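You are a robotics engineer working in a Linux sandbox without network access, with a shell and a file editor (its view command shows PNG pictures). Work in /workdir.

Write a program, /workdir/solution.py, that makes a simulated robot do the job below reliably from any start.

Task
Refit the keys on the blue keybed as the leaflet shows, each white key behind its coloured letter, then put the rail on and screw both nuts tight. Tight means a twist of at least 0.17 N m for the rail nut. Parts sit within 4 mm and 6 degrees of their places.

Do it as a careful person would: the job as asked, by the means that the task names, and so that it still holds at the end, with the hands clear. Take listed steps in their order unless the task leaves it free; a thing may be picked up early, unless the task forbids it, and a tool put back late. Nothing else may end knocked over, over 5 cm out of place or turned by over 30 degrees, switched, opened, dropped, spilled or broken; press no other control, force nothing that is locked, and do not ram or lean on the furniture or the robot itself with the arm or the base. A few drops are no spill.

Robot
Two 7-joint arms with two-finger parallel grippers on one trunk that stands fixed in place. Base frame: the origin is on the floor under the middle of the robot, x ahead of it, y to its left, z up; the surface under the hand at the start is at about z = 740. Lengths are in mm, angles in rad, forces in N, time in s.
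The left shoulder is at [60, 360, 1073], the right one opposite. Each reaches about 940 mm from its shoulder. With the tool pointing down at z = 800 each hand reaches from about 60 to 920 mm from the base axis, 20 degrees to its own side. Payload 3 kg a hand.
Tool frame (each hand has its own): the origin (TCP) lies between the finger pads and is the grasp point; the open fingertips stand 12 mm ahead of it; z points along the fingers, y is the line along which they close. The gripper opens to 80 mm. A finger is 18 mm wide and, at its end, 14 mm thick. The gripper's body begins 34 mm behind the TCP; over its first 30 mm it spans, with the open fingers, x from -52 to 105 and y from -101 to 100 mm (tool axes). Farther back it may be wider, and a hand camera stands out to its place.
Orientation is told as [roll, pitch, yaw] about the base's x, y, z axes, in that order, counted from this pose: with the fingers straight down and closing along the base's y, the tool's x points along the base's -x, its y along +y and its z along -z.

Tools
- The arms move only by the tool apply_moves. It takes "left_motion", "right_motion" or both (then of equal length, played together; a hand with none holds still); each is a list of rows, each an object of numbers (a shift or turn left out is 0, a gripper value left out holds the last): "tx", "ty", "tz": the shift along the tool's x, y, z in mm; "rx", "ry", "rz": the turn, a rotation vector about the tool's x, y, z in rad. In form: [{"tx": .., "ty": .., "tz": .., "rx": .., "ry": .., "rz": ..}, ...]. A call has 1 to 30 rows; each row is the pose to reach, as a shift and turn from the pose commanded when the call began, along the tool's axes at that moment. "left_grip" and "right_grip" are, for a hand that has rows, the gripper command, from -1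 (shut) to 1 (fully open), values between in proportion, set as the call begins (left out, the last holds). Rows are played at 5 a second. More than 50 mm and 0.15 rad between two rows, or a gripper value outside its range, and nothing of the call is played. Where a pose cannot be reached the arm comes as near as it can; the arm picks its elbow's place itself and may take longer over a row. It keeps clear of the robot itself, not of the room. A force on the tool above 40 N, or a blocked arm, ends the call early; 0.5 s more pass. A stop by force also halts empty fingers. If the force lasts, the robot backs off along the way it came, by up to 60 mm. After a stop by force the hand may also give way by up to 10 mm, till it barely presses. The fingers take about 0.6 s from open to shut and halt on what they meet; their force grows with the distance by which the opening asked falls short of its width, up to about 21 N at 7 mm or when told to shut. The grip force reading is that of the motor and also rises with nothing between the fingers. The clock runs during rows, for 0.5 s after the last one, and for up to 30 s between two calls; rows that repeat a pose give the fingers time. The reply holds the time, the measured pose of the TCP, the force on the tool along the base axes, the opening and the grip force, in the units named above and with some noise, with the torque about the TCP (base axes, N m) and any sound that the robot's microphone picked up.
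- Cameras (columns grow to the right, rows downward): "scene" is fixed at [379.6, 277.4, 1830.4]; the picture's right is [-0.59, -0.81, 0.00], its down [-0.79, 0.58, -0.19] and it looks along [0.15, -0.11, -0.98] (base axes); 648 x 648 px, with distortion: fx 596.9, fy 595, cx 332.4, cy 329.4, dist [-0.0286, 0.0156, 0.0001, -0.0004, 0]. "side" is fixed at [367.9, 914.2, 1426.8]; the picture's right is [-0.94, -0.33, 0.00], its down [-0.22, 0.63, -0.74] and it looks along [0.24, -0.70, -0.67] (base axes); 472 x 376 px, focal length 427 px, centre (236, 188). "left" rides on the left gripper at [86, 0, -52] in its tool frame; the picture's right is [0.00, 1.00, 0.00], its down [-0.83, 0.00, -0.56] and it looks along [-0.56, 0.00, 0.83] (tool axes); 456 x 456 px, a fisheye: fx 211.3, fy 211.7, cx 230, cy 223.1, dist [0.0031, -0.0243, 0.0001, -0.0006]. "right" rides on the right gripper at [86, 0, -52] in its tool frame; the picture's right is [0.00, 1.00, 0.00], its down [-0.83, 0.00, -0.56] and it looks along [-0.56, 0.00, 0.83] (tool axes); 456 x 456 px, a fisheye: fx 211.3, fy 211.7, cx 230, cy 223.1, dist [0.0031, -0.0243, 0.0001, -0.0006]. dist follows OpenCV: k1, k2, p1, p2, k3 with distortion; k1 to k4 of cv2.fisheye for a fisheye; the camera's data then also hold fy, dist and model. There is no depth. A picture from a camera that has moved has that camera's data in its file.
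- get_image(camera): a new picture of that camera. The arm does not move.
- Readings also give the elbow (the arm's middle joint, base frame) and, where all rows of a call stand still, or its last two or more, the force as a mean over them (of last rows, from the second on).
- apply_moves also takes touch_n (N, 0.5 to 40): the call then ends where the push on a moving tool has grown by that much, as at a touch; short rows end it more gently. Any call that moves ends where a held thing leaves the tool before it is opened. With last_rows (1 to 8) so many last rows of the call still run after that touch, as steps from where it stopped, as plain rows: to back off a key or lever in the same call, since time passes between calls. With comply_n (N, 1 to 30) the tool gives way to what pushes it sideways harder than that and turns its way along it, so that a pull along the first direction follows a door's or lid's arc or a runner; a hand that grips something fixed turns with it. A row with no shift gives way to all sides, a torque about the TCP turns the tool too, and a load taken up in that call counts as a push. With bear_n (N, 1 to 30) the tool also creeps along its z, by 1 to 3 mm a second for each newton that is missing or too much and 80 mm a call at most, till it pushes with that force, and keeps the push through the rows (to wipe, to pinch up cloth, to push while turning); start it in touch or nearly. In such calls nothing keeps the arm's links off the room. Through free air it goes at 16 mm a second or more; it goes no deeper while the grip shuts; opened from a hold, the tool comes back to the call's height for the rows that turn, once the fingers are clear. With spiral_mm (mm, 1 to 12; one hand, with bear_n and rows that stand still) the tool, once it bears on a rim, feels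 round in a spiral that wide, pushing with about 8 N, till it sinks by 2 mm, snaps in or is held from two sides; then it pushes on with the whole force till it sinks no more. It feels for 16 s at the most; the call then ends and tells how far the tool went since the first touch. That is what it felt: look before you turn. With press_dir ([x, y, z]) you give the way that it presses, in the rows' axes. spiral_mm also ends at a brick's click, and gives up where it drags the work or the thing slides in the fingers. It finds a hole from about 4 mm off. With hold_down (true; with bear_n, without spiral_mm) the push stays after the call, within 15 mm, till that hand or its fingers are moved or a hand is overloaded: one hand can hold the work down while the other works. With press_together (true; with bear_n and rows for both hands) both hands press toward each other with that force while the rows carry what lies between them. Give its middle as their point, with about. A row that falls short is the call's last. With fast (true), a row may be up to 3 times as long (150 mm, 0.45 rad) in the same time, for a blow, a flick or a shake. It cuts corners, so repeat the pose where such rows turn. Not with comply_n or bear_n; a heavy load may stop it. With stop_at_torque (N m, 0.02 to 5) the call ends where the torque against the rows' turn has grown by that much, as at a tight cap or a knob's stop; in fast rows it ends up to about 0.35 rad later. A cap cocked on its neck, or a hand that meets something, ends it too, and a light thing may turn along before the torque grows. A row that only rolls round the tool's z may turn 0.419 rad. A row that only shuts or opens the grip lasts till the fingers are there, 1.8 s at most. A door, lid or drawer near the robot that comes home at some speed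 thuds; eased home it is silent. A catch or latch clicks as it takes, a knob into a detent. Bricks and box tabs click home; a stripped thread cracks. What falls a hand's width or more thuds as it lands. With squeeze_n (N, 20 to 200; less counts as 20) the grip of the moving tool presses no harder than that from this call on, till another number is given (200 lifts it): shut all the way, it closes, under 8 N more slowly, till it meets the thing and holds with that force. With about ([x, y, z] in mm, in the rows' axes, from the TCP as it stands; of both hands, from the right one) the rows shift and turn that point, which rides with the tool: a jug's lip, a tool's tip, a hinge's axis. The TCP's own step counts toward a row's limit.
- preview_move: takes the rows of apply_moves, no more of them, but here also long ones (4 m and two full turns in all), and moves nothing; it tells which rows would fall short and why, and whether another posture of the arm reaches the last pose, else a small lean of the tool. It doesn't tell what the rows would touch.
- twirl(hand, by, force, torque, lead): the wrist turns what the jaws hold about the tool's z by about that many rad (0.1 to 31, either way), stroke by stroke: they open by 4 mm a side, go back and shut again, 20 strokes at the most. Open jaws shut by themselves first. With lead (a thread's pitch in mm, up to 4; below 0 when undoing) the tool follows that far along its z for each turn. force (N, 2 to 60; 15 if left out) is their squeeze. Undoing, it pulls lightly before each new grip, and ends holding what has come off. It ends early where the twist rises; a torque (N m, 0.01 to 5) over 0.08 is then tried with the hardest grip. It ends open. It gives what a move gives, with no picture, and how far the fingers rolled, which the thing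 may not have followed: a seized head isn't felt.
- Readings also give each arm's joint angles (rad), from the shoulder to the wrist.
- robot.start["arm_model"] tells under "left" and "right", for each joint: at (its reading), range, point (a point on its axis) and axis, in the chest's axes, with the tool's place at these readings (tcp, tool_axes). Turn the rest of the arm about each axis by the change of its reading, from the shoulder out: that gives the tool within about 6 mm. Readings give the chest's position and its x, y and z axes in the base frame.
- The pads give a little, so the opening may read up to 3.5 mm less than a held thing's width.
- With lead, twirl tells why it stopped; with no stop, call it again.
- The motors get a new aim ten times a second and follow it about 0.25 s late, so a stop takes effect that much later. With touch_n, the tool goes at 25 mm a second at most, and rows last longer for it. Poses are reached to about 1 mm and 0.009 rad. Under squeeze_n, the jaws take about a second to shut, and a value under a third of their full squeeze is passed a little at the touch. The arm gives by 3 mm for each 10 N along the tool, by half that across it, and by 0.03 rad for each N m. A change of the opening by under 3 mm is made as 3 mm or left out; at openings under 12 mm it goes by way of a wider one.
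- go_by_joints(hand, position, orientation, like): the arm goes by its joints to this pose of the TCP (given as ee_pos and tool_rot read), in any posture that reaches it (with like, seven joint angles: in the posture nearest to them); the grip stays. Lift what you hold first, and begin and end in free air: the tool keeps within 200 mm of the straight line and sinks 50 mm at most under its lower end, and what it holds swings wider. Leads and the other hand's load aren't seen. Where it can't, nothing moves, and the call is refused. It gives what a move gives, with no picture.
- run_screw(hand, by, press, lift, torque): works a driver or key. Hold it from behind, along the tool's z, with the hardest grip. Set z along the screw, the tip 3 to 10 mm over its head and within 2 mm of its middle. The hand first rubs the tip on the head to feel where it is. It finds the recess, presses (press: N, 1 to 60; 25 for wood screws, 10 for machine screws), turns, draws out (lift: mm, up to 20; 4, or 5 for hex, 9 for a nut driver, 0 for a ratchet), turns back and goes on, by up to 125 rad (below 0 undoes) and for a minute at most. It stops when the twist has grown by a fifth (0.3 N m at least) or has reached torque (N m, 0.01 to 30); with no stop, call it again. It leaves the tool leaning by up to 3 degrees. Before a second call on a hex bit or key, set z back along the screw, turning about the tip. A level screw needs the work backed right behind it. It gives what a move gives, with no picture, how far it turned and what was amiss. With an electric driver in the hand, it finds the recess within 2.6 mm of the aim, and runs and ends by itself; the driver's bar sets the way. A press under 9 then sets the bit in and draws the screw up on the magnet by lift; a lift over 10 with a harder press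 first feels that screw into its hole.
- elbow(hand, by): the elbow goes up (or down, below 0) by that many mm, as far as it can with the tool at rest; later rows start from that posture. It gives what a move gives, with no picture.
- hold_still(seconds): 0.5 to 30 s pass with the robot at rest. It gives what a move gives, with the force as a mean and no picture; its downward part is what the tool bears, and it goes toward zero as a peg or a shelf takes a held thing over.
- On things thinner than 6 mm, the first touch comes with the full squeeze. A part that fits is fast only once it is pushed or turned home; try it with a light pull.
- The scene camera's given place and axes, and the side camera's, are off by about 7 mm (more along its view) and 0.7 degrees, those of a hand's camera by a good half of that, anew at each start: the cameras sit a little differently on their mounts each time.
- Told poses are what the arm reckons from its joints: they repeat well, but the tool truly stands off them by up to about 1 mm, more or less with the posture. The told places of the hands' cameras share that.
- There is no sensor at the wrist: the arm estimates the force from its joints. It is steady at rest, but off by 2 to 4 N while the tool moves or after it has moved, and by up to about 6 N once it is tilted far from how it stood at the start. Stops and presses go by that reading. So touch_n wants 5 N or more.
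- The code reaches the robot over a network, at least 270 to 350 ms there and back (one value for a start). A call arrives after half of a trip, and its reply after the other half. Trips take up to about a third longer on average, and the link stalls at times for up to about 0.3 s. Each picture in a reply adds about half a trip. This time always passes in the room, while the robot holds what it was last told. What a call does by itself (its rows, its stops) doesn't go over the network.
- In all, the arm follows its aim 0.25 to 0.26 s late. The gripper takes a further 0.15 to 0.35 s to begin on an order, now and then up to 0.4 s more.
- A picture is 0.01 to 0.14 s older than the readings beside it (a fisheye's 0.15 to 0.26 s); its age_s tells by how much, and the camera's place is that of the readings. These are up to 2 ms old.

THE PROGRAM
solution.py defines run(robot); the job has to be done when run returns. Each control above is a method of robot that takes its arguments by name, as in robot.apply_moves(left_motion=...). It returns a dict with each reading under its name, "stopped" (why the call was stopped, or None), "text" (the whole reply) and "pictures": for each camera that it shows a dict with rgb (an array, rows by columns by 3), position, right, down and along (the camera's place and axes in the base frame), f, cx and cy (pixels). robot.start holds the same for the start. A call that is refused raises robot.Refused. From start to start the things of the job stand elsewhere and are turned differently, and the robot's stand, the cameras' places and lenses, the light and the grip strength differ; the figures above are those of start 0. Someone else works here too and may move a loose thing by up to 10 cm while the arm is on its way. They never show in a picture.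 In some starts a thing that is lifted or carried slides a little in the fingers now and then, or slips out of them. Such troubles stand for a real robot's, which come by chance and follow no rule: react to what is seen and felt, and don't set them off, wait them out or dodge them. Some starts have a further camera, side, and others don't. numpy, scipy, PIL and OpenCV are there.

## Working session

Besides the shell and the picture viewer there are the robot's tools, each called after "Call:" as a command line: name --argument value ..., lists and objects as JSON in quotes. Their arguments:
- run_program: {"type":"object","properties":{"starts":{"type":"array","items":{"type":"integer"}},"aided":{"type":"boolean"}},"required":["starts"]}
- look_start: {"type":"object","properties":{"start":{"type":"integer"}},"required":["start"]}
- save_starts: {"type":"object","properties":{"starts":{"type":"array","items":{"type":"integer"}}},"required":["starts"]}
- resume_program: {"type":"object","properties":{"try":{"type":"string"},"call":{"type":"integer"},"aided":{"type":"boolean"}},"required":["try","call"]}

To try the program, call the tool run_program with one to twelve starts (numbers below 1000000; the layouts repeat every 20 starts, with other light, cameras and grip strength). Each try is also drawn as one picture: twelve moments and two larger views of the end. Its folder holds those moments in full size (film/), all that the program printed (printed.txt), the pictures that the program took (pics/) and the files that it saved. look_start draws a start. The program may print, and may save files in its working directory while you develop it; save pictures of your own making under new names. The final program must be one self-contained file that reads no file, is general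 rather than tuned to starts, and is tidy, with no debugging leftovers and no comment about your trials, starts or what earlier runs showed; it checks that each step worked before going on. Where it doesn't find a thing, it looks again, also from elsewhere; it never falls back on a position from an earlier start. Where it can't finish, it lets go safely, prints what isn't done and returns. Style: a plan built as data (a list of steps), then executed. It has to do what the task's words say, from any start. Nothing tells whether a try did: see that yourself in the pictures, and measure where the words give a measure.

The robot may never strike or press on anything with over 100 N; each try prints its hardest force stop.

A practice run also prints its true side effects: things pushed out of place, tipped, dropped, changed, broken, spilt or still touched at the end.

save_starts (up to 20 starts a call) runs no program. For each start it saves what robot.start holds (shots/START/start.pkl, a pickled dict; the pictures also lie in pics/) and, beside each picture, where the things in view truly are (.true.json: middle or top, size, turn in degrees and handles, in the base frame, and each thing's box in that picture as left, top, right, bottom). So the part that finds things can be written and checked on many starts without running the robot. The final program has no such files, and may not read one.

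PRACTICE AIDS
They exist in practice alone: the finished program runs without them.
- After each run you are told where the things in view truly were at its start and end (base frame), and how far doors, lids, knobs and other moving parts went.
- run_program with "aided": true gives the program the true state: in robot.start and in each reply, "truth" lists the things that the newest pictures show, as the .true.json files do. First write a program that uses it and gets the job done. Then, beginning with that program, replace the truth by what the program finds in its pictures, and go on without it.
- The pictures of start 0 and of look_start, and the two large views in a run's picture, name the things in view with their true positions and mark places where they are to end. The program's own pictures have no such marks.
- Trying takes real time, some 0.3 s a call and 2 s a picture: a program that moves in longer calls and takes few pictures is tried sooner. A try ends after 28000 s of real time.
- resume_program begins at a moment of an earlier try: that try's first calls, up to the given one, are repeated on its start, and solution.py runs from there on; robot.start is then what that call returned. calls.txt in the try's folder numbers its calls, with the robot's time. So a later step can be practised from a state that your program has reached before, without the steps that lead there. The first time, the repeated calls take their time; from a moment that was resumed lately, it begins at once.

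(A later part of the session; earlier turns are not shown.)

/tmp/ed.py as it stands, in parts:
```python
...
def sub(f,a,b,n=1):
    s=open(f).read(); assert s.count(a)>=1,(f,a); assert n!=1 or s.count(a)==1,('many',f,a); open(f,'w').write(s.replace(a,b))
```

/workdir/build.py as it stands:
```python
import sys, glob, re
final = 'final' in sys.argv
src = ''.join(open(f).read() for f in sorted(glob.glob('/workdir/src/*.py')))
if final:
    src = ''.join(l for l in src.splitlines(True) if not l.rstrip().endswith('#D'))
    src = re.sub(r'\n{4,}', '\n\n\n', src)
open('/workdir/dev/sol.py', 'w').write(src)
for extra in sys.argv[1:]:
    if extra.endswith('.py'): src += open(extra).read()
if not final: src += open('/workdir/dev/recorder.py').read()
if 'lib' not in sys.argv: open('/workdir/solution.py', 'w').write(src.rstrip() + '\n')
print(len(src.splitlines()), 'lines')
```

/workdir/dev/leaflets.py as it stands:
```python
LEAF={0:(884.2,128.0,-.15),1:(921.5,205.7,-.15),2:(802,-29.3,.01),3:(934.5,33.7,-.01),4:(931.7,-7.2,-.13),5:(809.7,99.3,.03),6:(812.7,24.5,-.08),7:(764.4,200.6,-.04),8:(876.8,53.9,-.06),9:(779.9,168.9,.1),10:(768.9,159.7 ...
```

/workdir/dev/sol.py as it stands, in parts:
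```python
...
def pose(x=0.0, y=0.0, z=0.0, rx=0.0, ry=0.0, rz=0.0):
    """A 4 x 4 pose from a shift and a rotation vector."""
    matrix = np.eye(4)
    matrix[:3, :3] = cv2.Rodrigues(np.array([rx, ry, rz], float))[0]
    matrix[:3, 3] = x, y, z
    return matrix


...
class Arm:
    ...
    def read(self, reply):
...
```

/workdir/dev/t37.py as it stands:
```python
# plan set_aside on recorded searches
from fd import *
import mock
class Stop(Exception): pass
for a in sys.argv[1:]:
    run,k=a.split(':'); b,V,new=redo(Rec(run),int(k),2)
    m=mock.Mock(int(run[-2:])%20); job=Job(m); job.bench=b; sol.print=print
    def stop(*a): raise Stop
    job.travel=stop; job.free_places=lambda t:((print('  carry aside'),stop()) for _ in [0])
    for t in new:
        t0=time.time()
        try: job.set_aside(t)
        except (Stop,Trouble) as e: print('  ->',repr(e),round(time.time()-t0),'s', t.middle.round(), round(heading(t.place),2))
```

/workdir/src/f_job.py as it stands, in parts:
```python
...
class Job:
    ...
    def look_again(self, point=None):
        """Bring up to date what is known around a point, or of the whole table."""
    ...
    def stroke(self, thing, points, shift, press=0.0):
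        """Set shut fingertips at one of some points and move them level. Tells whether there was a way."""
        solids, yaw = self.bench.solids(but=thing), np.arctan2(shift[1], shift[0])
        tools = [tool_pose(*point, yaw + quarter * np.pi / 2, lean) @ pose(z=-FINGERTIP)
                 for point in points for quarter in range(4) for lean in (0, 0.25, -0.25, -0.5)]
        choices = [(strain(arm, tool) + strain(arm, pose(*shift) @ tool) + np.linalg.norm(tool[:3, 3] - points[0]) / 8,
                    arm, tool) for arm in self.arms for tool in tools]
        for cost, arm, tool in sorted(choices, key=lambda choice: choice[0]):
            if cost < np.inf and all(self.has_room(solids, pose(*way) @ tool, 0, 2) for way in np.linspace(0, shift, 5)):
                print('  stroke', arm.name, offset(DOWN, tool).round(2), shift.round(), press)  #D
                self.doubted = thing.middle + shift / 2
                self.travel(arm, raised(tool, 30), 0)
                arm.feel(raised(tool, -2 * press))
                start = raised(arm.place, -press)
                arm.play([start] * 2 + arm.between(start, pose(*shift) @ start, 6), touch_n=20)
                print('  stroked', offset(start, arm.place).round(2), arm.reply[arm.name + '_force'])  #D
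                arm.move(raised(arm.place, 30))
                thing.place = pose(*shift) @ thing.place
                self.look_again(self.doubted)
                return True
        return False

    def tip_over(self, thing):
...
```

```bash
cd /workdir; ls runs | tail -8; for s in 132 138; do echo == $s; grep -n -B6 -A3 SHORT runs/022_start$s*/log.txt | cut -c1-220 | head -50; done
```

```text
021_start111
021_start112
021_start116
021_start118
022_start129
022_start131
022_start132
022_start138
== 132
156-SCENE flip
157-  pick right moved [-0.412 -0.355  0.419 -0.    -0.    -0.   ] match 0.93 hold [  0.     0.   -15.5    0.     0.    -1.57] spare 189
158-  between [-0.351 -0.93   0.948 -0.017  0.017 -2.601] 0.9
159-  grip 22.9 21.7
160-  meet [-0.  0.  0. -0.  0.  0.] 0.0
161-  grip 21.8 21.7
162:  SHORT left [-70.36 -68.07  50.92  -0.43  -0.1   -0.3 ] [ 627. -258.  921.] [0.798, 1.26, -0.178, 0.506, 0.606, 1.269, 0.3]
163:  SHORT left [-73.99 -20.58 155.14  -0.42  -0.1   -0.29] [ 627. -258.  920.] [0.791, 1.3, -0.187, 0.435, 0.607, 1.293, 0.326]
164-  elbow [0.799, 1.271, -0.187, 0.489, 0.611, 1.274, 0.312] 
165:  SHORT left [-74.75 -20.35 153.78  -0.42  -0.1   -0.29] [ 626. -259.  919.] [0.801, 1.265, -0.188, 0.499, 0.613, 1.269, 0.309]
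166-scene trouble: the left arm cannot reach its aim
167-  STOP left [ 398.6  372.8 1064.2] stopped in row 29 (left hand): the held thing left the tool; the commanded pose is now the measured one [1.1, -1.1, -0.2]
168-clear the hands: the part slipped out of the fingers
== 138
143-SCENE flip
144-  pick right moved [ 0.561  0.689  0.295 -0.     0.001 -0.001] match 0.91 hold [  0.     0.   -15.5    0.     0.    -1.57] spare 198
145-  between [-0.388 -1.099  1.217  0.008 -0.01   0.489] 0.97
146-  grip 23.4 31.1
147-  meet [ 0. -0.  0.  0. -0. -0.] 0.0
148-  grip 23.0 31.1
149:  SHORT left [-2.81 -0.98 71.22 -0.01 -0.01 -0.01] [ 637. -206.  891.] [0.897, 1.316, -0.48, 0.454, 0.483, 1.415, 0.677]
150:  SHORT left [-1.59 -2.48 36.22 -0.01  0.   -0.01] [ 638. -205.  820.] [0.845, 1.384, -0.258, 0.475, 0.269, 1.288, 0.709]
151-  elbow [0.85, 1.368, -0.255, 0.503, 0.265, 1.276, 0.707] 
152:  SHORT left [-2.91 -3.2  26.92 -0.    0.    0.  ] [ 636. -204.  811.] [0.84, 1.415, -0.25, 0.44, 0.258, 1.293, 0.724]
153-scene trouble: the left arm cannot reach its aim
154-  untangled left [-0.23, -0.717, 0.042, 2.726, 0.03, 1.129, -0.215]
155:  SHORT left [-1.5  -6.21 21.44 -0.01 -0.    0.  ] [ 638. -201.  806.] [0.681, 1.433, 0.354, 0.435, -0.358, 1.295, 0.829]
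156:  SHORT left [-2.2  -5.64 18.53 -0.01 -0.    0.  ] [ 637. -202.  803.] [0.679, 1.433, 0.354, 0.442, -0.358, 1.288, 0.831]
157-  elbow [0.672, 1.41, 0.347, 0.485, -0.353, 1.267, 0.836] 
158:  SHORT left [-3.23 -5.97 14.83 -0.01 -0.    0.  ] [ 636. -202.  799.] [0.663, 1.395, 0.353, 0.525, -0.358, 1.248, 0.843]
159:  SHORT left [-3.45 -4.86 17.4   0.    0.    0.  ] [ 636. -203.  802.] [0.684, 1.436, 0.351, 0.435, -0.363, 1.292, 0.834]
160:  SHORT left [-3.36 -5.44 15.01 -0.    0.    0.  ] [ 636. -202.  799.] [0.686, 1.447, 0.353, 0.424, -0.365, 1.292, 0.833]
161-  elbow [0.672, 1.405, 0.351, 0.501, -0.365, 1.258, 0.843] 
162:  SHORT left [-3.44 -5.25 13.02 -0.    0.    0.  ] [ 636. -202.  797.] [0.672, 1.412, 0.351, 0.497, -0.365, 1.257, 0.843]
163-clear the hands: the left arm cannot reach its aim
```

```bash
cd /workdir; cat /tmp/ed.py; python3 - <<'E'
exec(open('/tmp/ed.py').read())
sub('f_job.py','''                thing.place = pose(*shift) @ thing.place
                self.look_again(self.doubted)
''','''                thing.place = pose(*shift) @ thing.place
                if not press:  # it was pushed over, and has to be found anew
                    self.bench.loose.remove(thing)
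                self.look_again(self.doubted)
''')
E
python3 build.py lib; cd dev; (timeout 500 python3 t37.py 022_start131:2 022_start132:1 022_start138:1 2>&1 | cut -c1-170 | grep -v "found False" > /tmp/o1.txt &  timeout 500 python3 t37.py 020_start66:3 020_start67:2 020_start72:1 2>&1 | cut -c1-170 | grep -v "found False" > /tmp/o2.txt; wait); cat /tmp/o1.txt /tmp/o2.txt
```

```text
import re
def sub(f,a,b,n=1):
    s=open(f).read(); assert s.count(a)>=1,(f,a); assert n!=1 or s.count(a)==1,('many',f,a); open(f,'w').write(s.replace(a,b))
1847 lines
022_start131:2 ['black'] 62 tried 25 s; truth [('black key', (531.0, 348.0, 751.0), -93.0, 76)]
  found True black [531. 334. 748.] roll -1.32 pitch 0.03 28 0.72 1.0
  carry aside
  -> Stop() 7 s [530. 349. 751.] -1.55
022_start132:1 ['black'] 62 tried 25 s; truth [('black key', (526.0, -153.0, 755.0), -90.0, 66)]
  found True black [ 525. -138.  752.] roll 1.27 pitch -0.0 22 0.67 1.0
  stroke left [-524.8  -152.14 -774.59    0.      0.      1.6 ] [-64.   2.  -0.] 2.5
  -> Stop() 26 s [ 525. -152.  756.] -1.6
022_start138:1 ['black'] 62 tried 24 s; truth [('black key', (566.0, 14.0, 746.0), 55.0, 90)]
  found True black [566.  29. 747.] roll 1.63 pitch -0.01 20 0.64 1.0
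  stroke right [-543.41   13.46 -764.38    0.      0.     -1.56] [-96.   1.  -0.] 2.5
  -> Stop() 11 s [566.  13. 746.] -1.58
020_start66:3 ['black'] 62 tried 27 s; truth [('black key', (595.0, -49.0, 764.0), -90.0, 89)]
  found True black [595. -63. 764.] roll -1.57 pitch -0.0 22 0.66 1.0
  stroke left [-594.37  -47.69 -782.36    0.      0.      1.55] [-16.  -0.  -0.] 2.5
  -> Stop() 38 s [594. -48. 764.] -1.55
020_start67:2 ['black'] 62 tried 25 s; truth [('black key', (552.0, 321.0, 746.0), 140.0, 90)]
  found True black [555. 307. 749.] roll -1.68 pitch -0.02 19 0.68 1.0
  stroke left [-551.15  327.24 -763.88    0.44    0.36   -1.71] [-87. -16.  -0.] 2.5
  -> Stop() 14 s [552. 322. 747.] -1.39
020_start72:1 ['orange', 'yellow'] 68 tried 33 s; truth [('orange dot key', (506.0, 174.0, 779.0), -91.0, 0), ('yellow dot key', (496.0, 182.0, 759.0), -91.0, 0)]
  found True white [505. 174. 769.] roll 0.02 pitch -0.0 76 0.92 1.0
  carry aside
  -> Stop() 0 s [505. 174. 779.] -1.59Traceback (most recent call last):
  File "<stdin>", line 2, in <module>
  File "<string>", line 3, in sub
FileNotFoundError: [Errno 2] No such file or directory: 'f_job.py'
```

```bash
cd /workdir; python3 - <<'E'
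exec(open('/tmp/ed.py').read())
sub('src/f_job.py','''                thing.place = pose(*shift) @ thing.place
                self.look_again(self.doubted)
''','''                thing.place = pose(*shift) @ thing.place
                if not press:  # it was pushed over, and has to be found anew
                    self.bench.loose.remove(thing)
                self.look_again(self.doubted)
''')
E
python3 build.py lib; cd dev; cat s15.sh m2.sh; timeout 560 bash s15.sh "009 010" "006" 2>&1 | tail -40 | cut -c1-200
```

```text
1849 lines
cd /workdir/dev; (python3 t15.py $1 > /tmp/a.txt 2>&1 & python3 t15.py $2 > /tmp/b.txt 2>&1; wait); cat /tmp/a.txt /tmp/b.txt | grep -oE "MISSING.*|WRONG.*|Error.*" | tr '\n' ' '; cat /tmp/a.txt /tmp/b.txt | python3 -c "
import sys,re,collections
d=collections.defaultdict(list)
for l in sys.stdin:
    w=l.split()
    if w[:1]==['found']: d[w[2],w[1]].append(float(w[-2]))
    if w[:1]==['bed']: d['bed','True'].append(float(w[-1]))
for k in sorted(d): print(k,len(d[k]),sorted(d[k])[:6] if k[1]=='True' else sorted(d[k])[-6:])
"
cd /workdir; python3 build.py lib >/dev/null; cd dev; (timeout 570 python3 m2.py "$1" > /tmp/a.txt 2>&1 & timeout 570 python3 m2.py "$2" > /tmp/b.txt 2>&1; wait); cat /tmp/a.txt /tmp/b.txt | sed -E "s/calls [0-9]+ pics [0-9]+ //; s/fit the (white|black) key//g; s/'[^']*slipped out of the fingers',? ?//; s/\.0//g; s/^[0-9]+ //; s/ clock [0-9]+//" | cut -c1-330
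MISSING [] MISSING [] MISSING [] MISSING [] MISSING [] MISSING [] MISSING [] MISSING [] MISSING [] MISSING [] MISSING [] MISSING [] ('bed', 'True') 12 [0.76, 0.79, 0.8, 0.82, 0.82, 0.82]
('black', 'False') 75 [0.88, 0.88, 0.9, 0.92, 0.92, 0.93]
('black', 'True') 60 [0.71, 0.74, 0.77, 0.77, 0.79, 0.8]
('nut', 'True') 24 [0.81, 0.87, 0.9, 0.91, 0.91, 0.91]
('rail', 'True') 12 [0.72, 0.74, 0.75, 0.83, 0.84, 0.85]
('white', 'False') 5 [0.66, 0.66, 0.67, 0.71, 0.72]
('white', 'True') 96 [0.85, 0.85, 0.88, 0.9, 0.9, 0.93]
```

```bash
cd /workdir/dev; (timeout 570 python3 mock.py "range(0,10)" > /tmp/a.txt 2>&1 & timeout 570 python3 mock.py "range(10,20)" > /tmp/b.txt 2>&1; wait); cat /tmp/a.txt /tmp/b.txt | cut -c1-200 | tail -40
```

```text
0  OK seated 16 clock 917 calls 342 pics 90 carries 17 spare 14 cpu 21 [] []
1  OK seated 16 clock 954 calls 374 pics 98 carries 20 spare 13 cpu 23 [] []
2  OK seated 16 clock 894 calls 328 pics 87 carries 16 spare 24 cpu 20 [] []
3  OK seated 16 clock 950 calls 352 pics 92 carries 18 spare 13 cpu 25 [] []
4  OK seated 16 clock 984 calls 367 pics 94 carries 19 spare 13 cpu 25 [] []
5  OK seated 16 clock 903 calls 340 pics 90 carries 17 spare 28 cpu 21 [] []
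6  OK seated 16 clock 863 calls 322 pics 87 carries 16 spare 38 cpu 21 [] []
7  OK seated 16 clock 897 calls 321 pics 87 carries 16 spare 26 cpu 23 [] []
8  OK seated 16 clock 887 calls 326 pics 87 carries 16 spare 14 cpu 22 [] []
9  OK seated 16 clock 838 calls 317 pics 87 carries 16 spare 39 cpu 19 [] []
10  OK seated 16 clock 854 calls 320 pics 87 carries 16 spare 20 cpu 19 [] []
11  OK seated 16 clock 824 calls 314 pics 87 carries 16 spare 22 cpu 19 [] []
12  OK seated 16 clock 853 calls 322 pics 87 carries 16 spare 43 cpu 18 [] []
13  OK seated 16 clock 1023 calls 376 pics 95 carries 19 spare 18 cpu 27 [] []
14  OK seated 16 clock 914 calls 341 pics 90 carries 17 spare 16 cpu 22 [] []
15  OK seated 16 clock 936 calls 351 pics 92 carries 18 spare 23 cpu 22 [] []
16  OK seated 16 clock 847 calls 319 pics 87 carries 16 spare 40 cpu 20 [] []
17  OK seated 16 clock 911 calls 340 pics 90 carries 17 spare 17 cpu 23 [] []
18  OK seated 16 clock 853 calls 320 pics 87 carries 16 spare 14 cpu 20 [] []
19  OK seated 16 clock 858 calls 322 pics 87 carries 16 spare 21 cpu 20 [] []
```

```bash
cd /workdir; cat src/a_head.py src/b_shapes.py
```

```text
"""Refit an octave of keys on the keybed, put the rail on and screw both nuts tight.

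Every part is a small model of convex bodies. It is found in the pictures by its colours, and its
pose is then fitted to the edges that the hand cameras see. Lengths are in mm, angles in rad.
"""
import functools
import itertools
from collections import namedtuple

import cv2
import numpy as np
from scipy import ndimage
from scipy.spatial import ConvexHull
from scipy.spatial.transform import Rotation


# ---------------------------------------------------------------- poses

def pose(x=0.0, y=0.0, z=0.0, rx=0.0, ry=0.0, rz=0.0):
    """A 4 x 4 pose from a shift and a rotation vector."""
    matrix = np.eye(4)
    matrix[:3, :3] = cv2.Rodrigues(np.array([rx, ry, rz], float))[0]
    matrix[:3, 3] = x, y, z
    return matrix


def offset(start, end):
    """Shift and rotation vector that lead from one pose to another, along the axes of the first."""
    step = np.linalg.inv(start) @ end
    return np.r_[step[:3, 3], Rotation.from_matrix(step[:3, :3]).as_rotvec()]


def carry(matrix, points):
    return np.asarray(points, float) @ matrix[:3, :3].T + matrix[:3, 3]


def heading(matrix):
    """The turn of a pose about the vertical, read from its y axis."""
    return np.arctan2(-matrix[0, 1], matrix[1, 1])


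def unit(vectors):
    return vectors / (np.linalg.norm(vectors, axis=-1, keepdims=True) + 1e-12)


def grid(*axes):
    return np.array(list(itertools.product(*axes)), float)


# ---------------------------------------------------------------- the parts' shapes

# A paint is a band of tints (log red / green, log green / blue) from its palest to its fullest look,
# with the band's half width and the least and most brightness.
PAINTS = {
    'white': ((0.00, 0.03), (0.06, 0.17), 0.09, 115, 999), 'black': ((0.01, 0.07), (0.07, 0.23), 0.11, 0, 125),
    'bed': ((-0.12, -0.07), (-0.28, -0.28), 0.11, 15, 190), 'felt': ((0.50, 0.00), (1.20, 0.15), 0.22, 10, 160),
    'rail': ((0.23, 0.22), (0.36, 0.40), 0.14, 12, 135), 'brass': ((0.15, 0.78), (0.32, 1.90), 0.21, 12, 999),
    'mat': ((-0.13, 0.27), (-0.32, 0.45), 0.12, 25, 180), 'wood': ((0.20, 0.40), (0.32, 0.62), 0.11, 70, 999),
    'red': ((0.44, 0.14), (1.40, 0.30), 0.15, 30, 190), 'orange': ((0.19, 0.31), (0.85, 1.00), 0.11, 50, 999),
    'yellow': ((0.05, 0.42), (0.25, 1.50), 0.11, 60, 999), 'green': ((-0.13, 0.27), (-0.80, 0.85), 0.12, 30, 999),
    'teal': ((-0.20, 0.10), (-1.10, 0.08), 0.12, 35, 999), 'blue': ((-0.09, -0.09), (-0.60, -0.65), 0.12, 30, 999),
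    'purple': ((0.14, -0.12), (0.45, -0.70), 0.12, 30, 999), 'pink': ((0.17, 0.00), (0.58, -0.06), 0.11, 95, 999),
    'hole': ((0.00, 0.00), (0.10, 0.30), 3.00, 0, 150),
}
SLACK = {'white': 1.9, 'rail': 1.9, 'brass': 1.9}  # for paints that shade or glare change most
USUAL_COLOURS = {'mat': (85, 100, 74), 'wood': (188, 148, 92)}  # pictures are balanced to show these


class Body:
    """A convex body of one paint. Cameras find it by the rim of its top face or by its outline."""

    def __init__(self, corners, paint=None, seen_by=None):
        self.corners, self.paint, self.seen_by = np.array(corners, float), paint, seen_by
        hull = ConvexHull(self.corners)
        self.planes = np.unique(hull.equations.round(5), axis=0)
        self.flat = np.ptp(self.corners[:, 2]) < 0.5
        self.slight = hull.volume < 250  # too small to hide anything
        rows, skin = [], [self.corners]
        for face, (triangle, neighbours) in enumerate(zip(hull.simplices, hull.neighbors)):
            for opposite, other in enumerate(neighbours):
                normals = hull.equations[[face, other], :3]
                start, end = self.corners[np.delete(triangle, opposite)]
                length = np.linalg.norm(end - start)
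                if other > face and normals[0] @ normals[1] < 0.9999 and length > 1:
                    count = round(np.sqrt(length) / 1.25)
                    rows += [[start + (end - start) * (i + 0.5) / count, (end - start) / count, *normals]
                             for i in range(count)]
                    skin.append(np.linspace(start, end, int(length / 9) + 2)[1:-1])
        self.edges = np.array(rows)  # the middle of a piece of edge, the piece, and the normals of its two faces
        self.skin = np.vstack(skin)
        self.core = self.skin - np.clip(self.skin - self.corners.mean(axis=0), -4.5, 4.5)

    def hides(self, eye, points):
        """Which lines of sight from the eye to the points pass through the body."""
        near = self.planes[:, :3] @ eye + self.planes[:, 3] + 0.3
        far = points @ self.planes[:, :3].T + self.planes[:, 3] + 0.3
        cut = near / (near - far + 1e-9)
        enter = np.where(near > 0, np.where(far < 0, cut, 2), 0).max(axis=1)
        leave = np.where((near <= 0) & (far > 0), cut, 1).min(axis=1)
        return enter < leave


def outside(planes, points):
    """How far points lie outside a convex body; below zero within it."""
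    return (points @ planes[:, :3].T + planes[:, 3]).max(axis=-1)


def block(x, y, z, paint=None, seen_by=None):
    return Body(grid(x, y, z), paint, seen_by)


def disc(x, y, radius, z, paint=None, seen_by=None, sides=16):
    turns = np.arange(sides) * 2 * np.pi / sides
    return Body([(x + radius * np.cos(t), y + radius * np.sin(t), h) for t in turns for h in z], paint, seen_by)


def around(middle, size):
    return middle - size / 2, middle + size / 2


class Shape:
    """Bodies in a frame whose origin lies in the middle of the part's underside."""

    def __init__(self, kind, bodies):
        self.kind, self.bodies = kind, bodies
        self.sweep = {'nut': 0.01, 'rail': np.pi}.get(kind, 2 * np.pi)  # a further turn shows nothing new
        self.solid = [body for body in bodies if not body.flat]
        self.plain = self.solid if kind in ('black', 'nut') else []  # where these overlap in a picture, no edge shows
        self.corners = np.vstack([body.corners for body in bodies])
        self.middle = (self.corners.min(axis=0) + self.corners.max(axis=0)) / 2
        self.skin = np.vstack([body.skin for body in self.solid])
        edges, owners = [], []
        for body in bodies:
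            if body.seen_by:
                beyond = body.edges[:, 0] + 0.1 * (body.edges[:, 2] + body.edges[:, 3])
                joined = np.zeros(len(beyond), bool)
                for other in self.solid:
                    if other is not body and other.paint == body.paint:
                        joined |= outside(other.planes, beyond) < 0.15
                edges += list(body.edges[~joined])
                owners += [body] * int((~joined).sum())
        self.edges = np.array(edges)
        self.paints = np.array([body.paint for body in owners])
        self.by_top = np.array([body.seen_by == 'top' for body in owners])
        self.on_flat = np.array([body.flat for body in owners])


PIN_X = [-86.95 + 14.1 * i for i in range(5)] + [-16.79 + 13.43 * i for i in range(7)] + [82.25]
WHITE_NOTES = {'C': (0, 'red'), 'D': (2, 'orange'), 'E': (4, 'yellow'), 'F': (5, 'green'),
               'G': (7, 'teal'), 'A': (9, 'blue'), 'B': (11, 'purple'), 'high C': (12, 'pink')}
DOTS = [paint for _, paint in WHITE_NOTES.values()]
BLACK_NOTES = {'C sharp': 1, 'D sharp': 3, 'F sharp': 6, 'G sharp': 8, 'A sharp': 10}
LETTER_X = {note: (i - 3.5) * 23.5 for i, note in enumerate(WHITE_NOTES)}
STUD_X, STUD_Y, STUD_TOP, RAIL_TOP, POST_TOP, KEY_REST = 108.0, 82.0, 83.0, 71.0, 59.0, 27.0
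KEY_HEIGHT, THREAD_LENGTH, THREAD_PITCH = 20.0, 6.0, 1.0


def bed_shape():
    bodies = [block((-119.5, 119.5), (-107.5, 107.5), (6, 18.7), 'bed', 'top'),
              block((-97, 97), (-80.1, -68.2), (19.6, 19.8), 'felt', 'top'),
              block((-97, 97), (87, 96.6), (18.7, 27), 'felt')]
    bodies += [disc(LETTER_X[note], -96.2, 8.2, (18.7, 18.8), paint, 'top', 12)
               for note, (_, paint) in WHITE_NOTES.items()]
    for i, x in enumerate(PIN_X):
        y = 9.8 if i in BLACK_NOTES.values() else -18.2
        bodies += [block(around(x, 11), around(y, 9), (18.7, KEY_REST), 'felt', 'outline'),
                   block(around(x, 2.5), around(y, 2.5), (KEY_REST, 41)),
                   block(around(x, 2.5), around(STUD_Y, 2.5), (18.7, 46))]
    for x in (-STUD_X, STUD_X):
        bodies += [block(around(x, 20), around(STUD_Y, 40), (18.7, POST_TOP), 'bed', 'top'),
                   disc(x, STUD_Y, 3, (POST_TOP, STUD_TOP), sides=6)]
    return Shape('bed', bodies)


def white_shape(note):
    pin, paint = WHITE_NOTES[note]
    tail = PIN_X[pin] - LETTER_X[note]
    width = 22.5 if pin == 12 else 13.1 if pin < 5 else 12.4
    return Shape('white', [block(around(tail, width), (-40, 90), (0, 20), 'white', 'top'),
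                           block(around(0, 22.5), (-90, -40), (0, 20), 'white', 'top'),
                           disc(0, -73, 8.1, (20, 20.1), paint, 'top'),
                           block(around(tail, 4), around(75, 7), (20, 20.1), 'hole', 'top')])


def black_shape():
    front = np.vstack([grid((-6, 6), (-64, 23), (0, 20)), grid((-4.7, 4.7), (-57, 22.9), (30.6,))])
    return Shape('black', [Body(front, 'black', 'outline'), block((-6, 6), (23, 64), (0, 20), 'black', 'outline'),
                           block(around(0, 4), around(49, 7), (20, 20.1), 'hole', 'top')])


def rail_shape():
    return Shape('rail', [block((-16, 16), (-120, 120), (0, 12), 'rail', 'outline')]
                 + [disc(0, y, 3.8, (12, 12.1), 'hole', 'top', 12) for y in (-STUD_X, STUD_X)])


def nut_shape():
    return Shape('nut', [disc(0, 0, 12.3, (5.5, 14), 'brass', 'outline', 24),
                         disc(0, 0, 7, (0, 5.5), 'brass', 'outline'), disc(0, 0, 3, (14, 14.1), 'hole', 'top', 10)])


def leaflet_shape():
    """An A3 board that leans back on its stand, away from the middle of its foot along x."""
    board = carry(pose(ry=-np.pi / 3), grid((0, 297), (-210, 210), (-1, 0)))
    return Shape('leaflet', [Body(board, 'white', 'outline'), Body(np.vstack([board, board * (1, 1, 0)]))])


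@functools.lru_cache
def finger_shape(opening):
    """Both fingers in the tool's frame."""
    bodies = []
    for side in (-1, 1):
        inner = opening / 2
        bodies += [block((-9, 9), side * (inner + np.array([0, 14])), (-10, 12)),
                   Body(np.vstack([grid((-10, 10), side * (inner + np.array([0, 15])), (-10,)),
                                   grid((-11, 11), side * (inner + np.array([4, 30])), (-26, -36))]))]
    return Shape('fingers', bodies)


@functools.lru_cache
def hand_shape(opening):
    """Fingers, gripper body, camera and wrist in the tool's frame."""
    return Shape('hand', finger_shape(opening).bodies + [block((-52, 52), (-101, 101), (-100, -34)),
                                                         block((52, 105), (-35, 35), (-100, -34)),
                                                         block((-55, 55), (-55, 55), (-260, -100))])


class Thing:
    """A shape at a pose in the base frame. Parts that sit on the bed ride with it."""

    def __init__(self, shape, place):
        self.shape, self.place, self.riders = shape, place, []
        self.match = self.evidence = 0.0

    @property
    def middle(self):
        return carry(self.place, self.shape.middle)

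    def members(self):
        """Its own shape and those of its riders, each with its pose in the base frame."""
        return [(self.shape, self.place)] + [(shape, self.place @ seat) for shape, seat in self.riders]

    def skin(self):
        return np.vstack([carry(place, shape.skin) for shape, place in self.members()])


def twins(shape, place):
    """The poses in which a part looks and fits the same."""
    count = {'nut': 12, 'rail': 2}.get(shape.kind, 1)
    return [place @ pose(rz=2 * np.pi * i / count) for i in range(count)]


class Solids:
    """The bodies of some things in the base frame, to test for room."""

    def __init__(self, things):
        self.bodies = [(body.planes @ np.linalg.inv(place), carry(place, body.skin))
                       for thing in things for shape, place in thing.members() for body in shape.solid]
        self.low = np.array([skin.min(axis=0) for _, skin in self.bodies])
        self.high = np.array([skin.max(axis=0) for _, skin in self.bodies])

    def near(self, low, high, within):
        apart = np.maximum(self.low - high, low - self.high).max(axis=1)
        return [self.bodies[i] for i in np.flatnonzero(apart < within)]

    def distance(self, points, within=25.0):
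        rooms = [outside(planes, points) for planes, _ in self.near(points.min(axis=0), points.max(axis=0), within)]
        return np.min(rooms + [np.full(len(points), within)], axis=0)

    def gap(self, thing, within=20.0):
        """The least room between a thing and these bodies, below zero where they overlap."""
        other = Solids([thing])
        for (planes, skin), low, high in zip(other.bodies, other.low, other.high):
            for own_planes, own_skin in self.near(low, high, max(within, 0)):
                within = min(within, outside(own_planes, skin).min(), outside(planes, own_skin).min())
        return within

    def lift(self, points, margin):
        """By how much the points have to rise, to be over all of these bodies by a margin."""
        needs = [-np.inf]
        for (planes, _), low, high in zip(self.bodies, self.low - margin, self.high + margin):
            over = points[((points[:, :2] > low[:2]) & (points[:, :2] < high[:2])).all(axis=1)]
            upward = planes[:, 2] > -1e-6
            slope = np.where(upward, np.maximum(planes[:, 2], 1e-6), planes[:, 2])
            ways = (margin - over @ planes[:, :3].T - planes[:, 3]) / slope
            top, bottom = ways[:, upward].min(axis=1), ways[:, ~upward].max(axis=1)
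            needs.append(top[top > bottom].max(initial=-np.inf))
        return max(needs)


BED, BLACK, RAIL, NUT, LEAFLET = bed_shape(), black_shape(), rail_shape(), nut_shape(), leaflet_shape()
SWEPT = Shape('swept', [disc(0, 0, 114, (-100, -34), sides=24)])  # the room that a twirling hand takes

# Each part's shape and its seat in the bed's frame: x runs up the scale, y to the back.
# A nut's seat is where it rests before it is screwed down.
Part = namedtuple('Part', 'shape seat')
PARTS = {
    **{note: Part(white_shape(note), pose(LETTER_X[note], 6.8, KEY_REST)) for note in WHITE_NOTES},
    **{note: Part(BLACK, pose(PIN_X[pin], 32.8, KEY_REST)) for note, pin in BLACK_NOTES.items()},
    'rail': Part(RAIL, pose(0, STUD_Y, POST_TOP, rz=np.pi / 2)),
    'left nut': Part(NUT, pose(-STUD_X, STUD_Y, RAIL_TOP + THREAD_LENGTH)),
    'right nut': Part(NUT, pose(STUD_X, STUD_Y, RAIL_TOP + THREAD_LENGTH)),
}
```

```bash
cd /workdir; cat src/c_vision.py; cat dev/recorder.py
```

```text
# ---------------------------------------------------------------- seeing

SIGHT = 375.0  # beyond this a hand camera shows too little of an edge
Marks = namedtuple('Marks', 'points pixels normals scale weights paints by_top')


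def sample(image, pixels):
    pixels = pixels.astype(np.float32)
    return cv2.remap(image, pixels[..., 0], pixels[..., 1], cv2.INTER_LINEAR)


def likeness(rgb, paint, slack=1.0):
    """How well colours agree with a paint, from 0 to 1. Slack allows for deep shade and glare."""
    pale, full, width, dark, bright = PAINTS[paint]
    width, dark, bright = width * slack, dark / slack, bright * np.sqrt(slack)
    band = np.subtract(full, pale)
    tint = -np.diff(np.log(rgb + 6), axis=-1) - pale
    off = ((tint - np.clip(tint @ band / (band @ band), 0, 1)[..., None] * band) ** 2).sum(axis=-1) / width ** 2
    level = rgb.mean(axis=-1) + 1
    agree = 1 / ((1 + off ** 3) * (1 + (dark / level) ** 6) * (1 + (level / bright) ** 6))
    return np.maximum(agree, 1 / (1 + (level / 45) ** 4)) if paint == 'black' else agree


class Camera:
    """What is known of a camera's colours and of the way that it sits on its mount."""

    def __init__(self):
        self.gain, self.error = np.ones(3, np.float32), np.zeros(6)
        self.doubt = np.r_[[3.0] * 3, [0.007] * 3]

    def balance(self, views):
        """Take the brightness and the colour cast out of its pictures, going by the mats and the table."""
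        views = [view for view in views if view.camera is self]
        for _ in range(2):
            colours = np.vstack([view.rgb[30:-130:3, 60:-60:3].reshape(-1, 3) for view in views])
            patches = {paint: colours[likeness(colours, paint) > 0.3] for paint in USUAL_COLOURS}
            gains = [USUAL_COLOURS[paint] / np.median(patch, axis=0) for paint, patch in patches.items() if len(patch)]
            gain = np.float32(np.mean(gains or [1], axis=0))
            self.gain *= gain
            for view in views:
                view.rgb, view.maps = view.rgb * gain, {}


class View:
    def __init__(self, picture, camera, tool=None, opening=0.0):
        self.camera, self.tool, self.jitter, self.maps = camera, tool, np.zeros(6), {}
        self.rgb = picture['rgb'] * camera.gain
        self.told = np.eye(4)
        left, _, right = np.linalg.svd(np.array([picture['right'], picture['down'], picture['along']], float).T)
        self.told[:3, :3], self.told[:3, 3] = left @ right, picture['position']
        self.focal = np.array([picture['f'], picture.get('fy', picture['f'])])
        self.centre = np.array([picture['cx'], picture['cy']])
        self.dist = np.array(picture.get('dist', np.zeros(5)), float)
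        self.fisheye = picture.get('model') == 'fisheye'
        self.fingers = [] if tool is None else [(finger_shape(round(opening)), tool)]

    @property
    def place(self):
        return self.told @ pose(*(self.camera.error + self.jitter))

    def lens(self, rays):
        radius = np.hypot(rays[..., 0], rays[..., 1]) + 1e-9
        k = self.dist
        if self.fisheye:
            bent = np.minimum(np.arctan2(radius, rays[..., 2]), 1.4)
            bent = bent * np.polyval([k[3], k[2], k[1], k[0], 1], bent ** 2)
        else:
            bent = np.minimum(radius / np.maximum(rays[..., 2], 1), 1.5)
            bent = bent * np.polyval([k[4], k[1], k[0], 1], bent ** 2)
        return self.centre + self.focal * rays[..., :2] * (bent / radius)[..., None]

    def project(self, points):
        return self.lens(carry(np.linalg.inv(self.place), points))

    def slopes(self, points):
        """How far each point moves in the picture for each mm along the base axes (n x 2 x 3)."""
        return (self.project(points[:, None] + 0.05 * np.eye(3)) - self.project(points)[:, None]).swapaxes(1, 2) / 0.05

    def shows(self, points, things=()):
        """Which points lie in the picture and are hidden neither by the hand nor by the things."""
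        pixels, eye = self.project(points), self.place[:3, 3]
        size = np.array(self.rgb.shape[1::-1])
        shown = ((pixels > 4) & (pixels < size - 5)).all(axis=1)
        if self.tool is not None:
            rays = (points - eye) @ self.tool[:3, :3]
            shown &= np.linalg.norm(pixels - size / 2, axis=1) < size[0] / 2 - 7
            shown &= np.arctan2(-rays[:, 0], rays[:, 2]) < 1.34
        for shape, place in self.fingers + [member for thing in things for member in thing.members()]:
            inward = np.linalg.inv(place)
            for body in shape.solid:
                if not body.slight:
                    shown[shown] = ~body.hides(carry(inward, eye), carry(inward, points[shown]))
        return shown

    def paint_map(self, paint):
        if paint not in self.maps:
            self.maps[paint] = likeness(cv2.GaussianBlur(self.rgb, (0, 0), 0.8), paint).astype(np.float32)
        return self.maps[paint]

    def covered(self, paint, things):
        """The pixels at which these things show a paint."""
        mask = np.zeros(self.rgb.shape[:2], np.uint8)
        for shape, place in (member for thing in things for member in thing.members()):
            for body in (body for body in shape.bodies if body.paint == paint):
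                pixels, along = np.int32(self.project(carry(place, body.skin)).round()), body.skin[:, 1]
                for y in np.arange(along.min(), along.max(), 10):
                    cv2.fillConvexPoly(mask, cv2.convexHull(pixels[np.abs(along - y - 5) < 15]), 1)
        return cv2.dilate(mask, np.ones((3, 3)))

    def marks(self, thing, others):
        """The points on a thing's edges that this picture should show, with their outward normals."""
        parts, eye = [], self.place[:3, 3]
        for shape, place in thing.members():
            edges = shape.edges @ place[:3, :3].T
            edges[:, 0] += place[:3, 3]
            facing = np.einsum('nfk,nk->nf', edges[:, 2:], unit(eye - edges[:, 0]))
            upward = np.where(shape.on_flat[:, None], shape.edges[:, 2:, 2], edges[:, 2:, 2]) > 0.72
            inner = np.where(shape.by_top[:, None], upward, facing > 0)
            use = (inner.sum(axis=1) == 1) & ((facing * inner).sum(axis=1) > 0.12 * shape.by_top)
            outward = np.einsum('nfk,nf->nk', edges[:, 2:], np.where(shape.by_top[:, None], ~inner, True) * 1.0)
            behind = edges[:, 0] + unit(outward) + 60 * unit(edges[:, 0] - eye)
            for body in shape.plain:
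                use &= shape.by_top | ~body.hides(*(carry(np.linalg.inv(place), end) for end in (eye, behind)))
            parts.append((edges[use, 0], edges[use, 1], outward[use], shape.paints[use], shape.by_top[use]))
        points, along, outward, paints, by_top = map(np.concatenate, zip(*parts))
        shown = np.linalg.norm(points - eye, axis=1) < (SIGHT if self.fisheye else np.inf)
        shown[shown] = self.shows(points[shown], [thing] + [other for other in others if other is not thing])
        points, slopes = points[shown], self.slopes(points[shown])
        along, outward = (np.einsum('nij,nj->ni', slopes, way[shown]) for way in (along, outward))
        normals = unit(along[:, ::-1] * [1, -1])
        normals *= np.sign((normals * outward).sum(axis=1))[:, None]
        scale = np.maximum(1, 0.6 * self.focal[0] / np.linalg.norm(points - eye, axis=1))
        weights = np.minimum(1, np.linalg.norm(along, axis=1) / 5)
        return Marks(points, self.project(points), normals, scale, weights, paints[shown], by_top[shown])

    def find_edges(self, marks, reach):
        """For each mark the pixel of the nearest fitting edge along its normal, and how sure that is."""
        steps = np.arange(-reach - 3, reach + 3.1, 0.5)
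        across = marks.normals * marks.scale[:, None]
        line = marks.pixels[:, None] + across[:, None] * steps[:, None]
        colours = np.mean([sample(self.rgb, line + k * across[:, None, ::-1] * [1, -1]) for k in (-1, 0, 1)], axis=0)
        slope = np.linalg.norm(ndimage.gaussian_filter1d(colours, 1.2, axis=1, order=1), axis=2)
        colours = ndimage.uniform_filter1d(colours, 3, axis=1)
        agree, allow = np.zeros((2,) + colours.shape[:2])
        for paint in set(marks.paints):
            own = marks.paints == paint
            agree[own], allow[own] = (likeness(colours[own], paint, slack) for slack in (1, SLACK.get(paint, 1)))
            if paint == 'black':  # under glare
                allow[own] = np.maximum(allow[own], likeness(colours[own], 'white'))
        inside, outside, middle = np.s_[:, 1:-9], np.s_[:, 9:-1], np.s_[:, 5:-5]
        level = np.log(colours.mean(axis=2) + 10)
        lighter_inside = np.where(np.isin(marks.paints, ('black', 'hole')), -1, marks.by_top)[:, None]
        shading = np.clip(4 * lighter_inside * (level[:, 2:-8] - level[:, 8:-2]), 0, 1)
        contrast = np.clip(4 * np.abs(np.log((colours[:, 2:-8] + 10) / (colours[:, 8:-2] + 10))).max(axis=2), 0, 1)
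        worth = np.max([agree[inside] - agree[outside], agree[inside] * shading,
                        0.5 * (allow[inside] - agree[outside]) * contrast], axis=0)
        before, peak, after = slope[:, 4:-6], slope[middle], slope[:, 6:-4]
        worth *= (peak >= before) & (peak > after)
        worth *= peak / (peak + 1.0)
        rows = np.arange(len(worth))
        best = rows, (worth / (1 + (steps[5:-5] / reach) ** 2)).argmax(axis=1)
        bend = np.minimum(before[best] - 2 * peak[best] + after[best], -1e-6)
        found = steps[5:-5][best[1]] + np.clip(0.25 * (before[best] - after[best]) / bend, -0.25, 0.25)
        return marks.pixels + across * found[:, None], np.clip((worth[best] - 0.1) / 0.3, 0, 1)


def levers(slopes, points, place):
    """How the pixels follow a shift and turn along the axes of a pose, from their slopes in the base frame."""
    arms = (points - place[:3, 3]).reshape(slopes.shape[:1] + (1,) * (slopes.ndim - 2) + (3,))
    return np.concatenate([slopes @ place[:3, :3], np.cross(arms, slopes) @ place[:3, :3]], axis=-1)


def snap(thing, views, others, doubt):
    """Coarse fit: try many poses within the doubt, and keep the one that has the paint inside the edges."""
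    random = np.random.default_rng(0)
    for shrink, gap in ((1.0, 3.5), (0.5, 2.5), (0.25, 2.0)):
        tries = random.normal(size=(700, 6)) * doubt * shrink * random.uniform(0.3, 1, (700, 1))
        tries[0] = 0
        score = np.zeros(len(tries))
        for view in views:
            marks = view.marks(thing, others)
            moves = levers(view.slopes(marks.points), marks.points, thing.place)
            for paint in set(marks.paints):
                pick = np.flatnonzero(marks.paints == paint)
                pick = pick[::1 + len(pick) // 80]
                pixels = marks.pixels[pick] + (moves[pick] @ tries.T).transpose(2, 0, 1)
                across = marks.normals[pick] * marks.scale[pick, None] * gap
                image = view.paint_map(paint)
                score += (sample(image, pixels - across) - sample(image, pixels + across)).sum(axis=1)
        thing.place = thing.place @ pose(*tries[score.argmax()])


def fit(things, views, others, doubts, jitter=False, calibrate=False, reaches=(4, 2.5, 1.5)):
    """Fine fit: move the things, within their doubts, till their edges lie on those in the pictures.

    With jitter each picture may be a little off its told place; with calibrate the cameras' mounts
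    are fitted too. Each thing's match becomes the share of its edges that were found in place,
    and its evidence the amount by which these outweigh the others.
    """
    cameras = list({view.camera: None for view in views})
    unknowns = things + views + cameras
    columns = {unknown: slice(6 * i, 6 * i + 6) for i, unknown in enumerate(unknowns)}
    sigma = np.concatenate(list(doubts) + [np.r_[[0.3] * 3, [0.001] * 3] * jitter] * len(views)
                           + [camera.doubt * calibrate for camera in cameras])
    starts = [thing.place for thing in things] + [view.jitter for view in views] + [c.error for c in cameras]
    change = np.zeros(len(sigma))
    for reach in reaches:
        seen = [(thing, view, view.marks(thing, things + others)) for thing in things for view in views]
        seen = [(thing, view, marks, carry(np.linalg.inv(thing.place), marks.points), *view.find_edges(marks, reach))
                for thing, view, marks in seen if len(marks.points)]
        for _ in range(3):
            normal, gradient = np.eye(len(sigma)), change.copy()
            hits = {thing: np.zeros(2) for thing in things}
            for thing, view, marks, own, found, sure in seen:
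                points = carry(thing.place, own)
                across = marks.normals / marks.scale[:, None]
                miss = ((view.project(points) - found) * across).sum(axis=1)
                slopes = np.einsum('ni,nij->nj', across, view.slopes(points))
                by_camera = -levers(slopes, points, view.place)
                where = np.r_[columns[thing], columns[view], columns[view.camera]]
                rows = np.hstack([levers(slopes, points, thing.place), by_camera, by_camera]) * sigma[where]
                weight = marks.weights * sure / (1 + (miss / (0.5 * reach)) ** 2) ** 2 / 0.5 ** 2
                normal[np.ix_(where, where)] += rows.T @ (rows * weight[:, None])
                gradient[where] += rows.T @ (weight * miss)
                hits[thing] += marks.weights @ (sure * (np.abs(miss) < 1.0)), marks.weights.sum()
            change -= np.linalg.solve(normal, gradient)
            for unknown, start in zip(unknowns, starts):
                step = (change * sigma)[columns[unknown]]
                if unknown in things:
                    unknown.place = start @ pose(*step)
                elif unknown in views:
                    unknown.jitter = start + step
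                else:
                    unknown.error = start + step
    for thing in things:
        found, sought = hits[thing]
        thing.match, thing.evidence = found / (sought + 1), found - sought / 2


class TopView:
    """The pictures laid onto level planes, to look for parts by the paints that known things do not explain."""
    CELL = 2.5

    def __init__(self, views, low, high, known=()):
        self.views, self.known, self.looks, self.maps = views, known, {}, {}
        self.xs, self.ys = (np.arange(a, b, self.CELL) for a, b in zip(low, high))

    def paint_map(self, paint, height):
        height = 5 * round(height / 5)
        if height not in self.looks:
            points = np.stack(np.meshgrid(self.xs, self.ys, [height]), axis=-1)[:, :, 0]
            self.looks[height] = []
            for view in self.views:
                rays = view.place[:3, 3] - points
                weight = unit(rays)[..., 2] ** 6 / np.abs(rays[..., 2]) ** 2
                shown = unit(rays)[..., 2] > 0.45
                shown[shown] = view.shows(points[shown])
                self.looks[height].append((view, view.project(points), weight * shown))
        if (paint, height) not in self.maps:
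            looks = self.looks[height]
            total = sum(weight * sample(view.paint_map(paint) * (1 - view.covered(paint, self.known)), pixels)
                        for view, pixels, weight in looks)
            self.maps[paint, height] = np.float32(total / (sum(look[2] for look in looks) + 1e-12))
        return self.maps[paint, height]

    def paint_at(self, paint, points):
        cells = (points[None, :, :2] - (self.xs[0], self.ys[0])) / self.CELL
        return sample(self.paint_map(paint, points[0, 2]), cells)[0]

    def stencils(self, members, turn):
        """For each paint that shows from above: its height and a filter that answers to it."""
        tops = [(body, carry(pose(rz=turn) @ place, body.corners)) for shape, place in members for body in shape.bodies
                if body.paint not in (None, 'hole') and (not body.flat or place[2, 2] > 0.7)]
        tops.sort(key=lambda top: top[1][:, 2].max())
        half = int(max(np.abs(corners[:, :2]).max() for _, corners in tops) / self.CELL) + 6
        canvas = np.zeros((2 * (2 * half + 1),) * 2, np.uint8)
        heights = {}
        for body, corners in tops:
            heights.setdefault(body.paint, corners[:, 2].max())
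            outline = cv2.convexHull(np.int32((corners[:, :2] * 2 / self.CELL + 2 * half + 0.5) * 16))
            cv2.fillConvexPoly(canvas, outline, list(heights).index(body.paint) + 1, shift=4)
        for number, (paint, height) in enumerate(heights.items(), 1):
            inside = cv2.resize(np.float32(canvas == number), None, fx=0.5, fy=0.5, interpolation=cv2.INTER_AREA)
            ring = cv2.dilate(inside, np.ones((11, 11))) - cv2.dilate(inside, np.ones((3, 3)))
            if paint in DOTS:
                ring *= cv2.resize(np.float32(canvas > 0), None, fx=0.5, fy=0.5, interpolation=cv2.INTER_AREA)
            if inside.any():
                yield paint, height, inside / inside.sum() - ring / ring.sum()

    def search(self, thing, count):
        """The likeliest poses of a thing that is slid and turned on the level at which it lies."""
        rest = pose(*-thing.place[:2, 3]) @ thing.place
        members = [(shape, pose(*-thing.place[:2, 3]) @ place) for shape, place in thing.members()]
        turns = np.arange(0, thing.shape.sweep if abs(rest[2, 2]) > 0.99 else 2 * np.pi, np.pi / 36)
        scores = np.array([np.mean([np.sqrt(np.maximum(cv2.filter2D(self.paint_map(paint, height), -1, stencil), 0))
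                                    for paint, height, stencil in self.stencils(members, turn)], axis=0) ** 2
                           for turn in turns])
        best = scores.max(axis=0)
        peaks = np.argwhere((best == ndimage.maximum_filter(best, 13)) & (best > 0.1))
        peaks = sorted(map(tuple, peaks), key=lambda peak: -best[peak])[:count]
        self.last = [best[p] for p in peaks]  #D
        return [pose(self.xs[column], self.ys[row], rz=turns[scores[:, row, column].argmax()]) @ rest
                for row, column in peaks]




# ---- development only: record what the program saw and believed
import pickle as _pickle, time as _time
_LOG = dict(views=[], tracks=[], notes=[])
_SHN = {PARTS[n].shape: (p if n in WHITE_NOTES else PARTS[n].shape.kind) for n in PARTS for p in [WHITE_NOTES.get(n, (0, 0))[1]]}
_SHN[BED] = 'bed'; _SHN[LEAFLET] = 'leaflet'
def _dump(t): return (_SHN[t.shape], t.place.copy(), [(_SHN[s], p.copy()) for s, p in t.riders], t.match)
class _Robot:
    def __init__(s, robot): s.r, s.start, s.Refused, s.n, s.truth = robot, robot.start, robot.Refused, 0, None
    def __getattr__(s, k): return getattr(s.r, k)
    def get_image(s, camera):
        r = s.r.get_image(camera=camera); s.n += 1; s.truth = r.get('truth'); _LOG['robot'] = (s.n, s.truth, None); return r
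_view_init = View.__init__
def _init(self, picture, camera, tool=None, opening=0.0):
    _view_init(self, picture, camera, tool, opening)
    self.index = len(_LOG['views']); n, truth, clock = _LOG.get('robot', (0, None, 0))
    _LOG['views'].append(dict(n=n, truth=truth, clock=clock, tool=tool, opening=opening, error=camera.error.copy(), gain=camera.gain.copy(), step=_step()))
View.__init__ = _init
_track = Bench.track
def _tr(self, thing, views, doubt, *a, **k):
    import sys
    case = dict(by=sys._getframe(1).f_code.co_name, step=_step(), thing=_dump(thing), others=[_dump(t) for t in self.things if t is not thing], views=[v.index for v in views], doubt=doubt, errors=[v.camera.error.copy() for v in views])
    ok = _track(self, thing, views, doubt, *a, **k)
    case.update(ok=ok, after=_dump(thing)); _LOG['tracks'].append(case)
    return ok
Bench.track = _tr
_ji = Job.__init__
def _j(self, robot):
    _ji(self, robot); _LOG_JOB[:] = [self]
Job.__init__ = _j
_LOG_JOB = []
def _step(): return str(getattr(_LOG_JOB[0], 'step', None)) if _LOG_JOB else None
_fl = Bench.find_loose
def _f(self, views, low, high, *a, **k):
    _LOG.setdefault('finds', []).append(dict(views=[v.index for v in views], errors=[v.camera.error.copy() for v in views], low=low, high=high, things=[_dump(t) for t in self.things], fitted=dict(self.fitted), step=_step(), fallen=bool(a or k)))
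    return _fl(self, views, low, high, *a, **k)
Bench.find_loose = _f
import builtins as _b, traceback as _tb
_lines = []
def print(*a):
    _lines.append(' '.join(map(str, a)))
_run = run
def run(robot):
    t = _time.time(); c = _time.process_time()
    try: _run(_Robot(robot))
    except Exception:
        print(_tb.format_exc()); _b.print(_tb.format_exc()[-420:])
    finally:
        open('log.txt', 'w').write('\n'.join(_lines) + '\n')
        _b.print('\n'.join(l[:110] for l in _lines if l[:1] not in ' T' and ': ' in l)[-700:])
        _b.print('real', round(_time.time() - t), 'cpu', round(_time.process_time() - c))
        _pickle.dump(_LOG, open('rec.pkl', 'wb'))
```

```bash
cd /workdir; python3 build.py; rm -rf src_023; cp -r src src_023
```

```text
1849 lines
```

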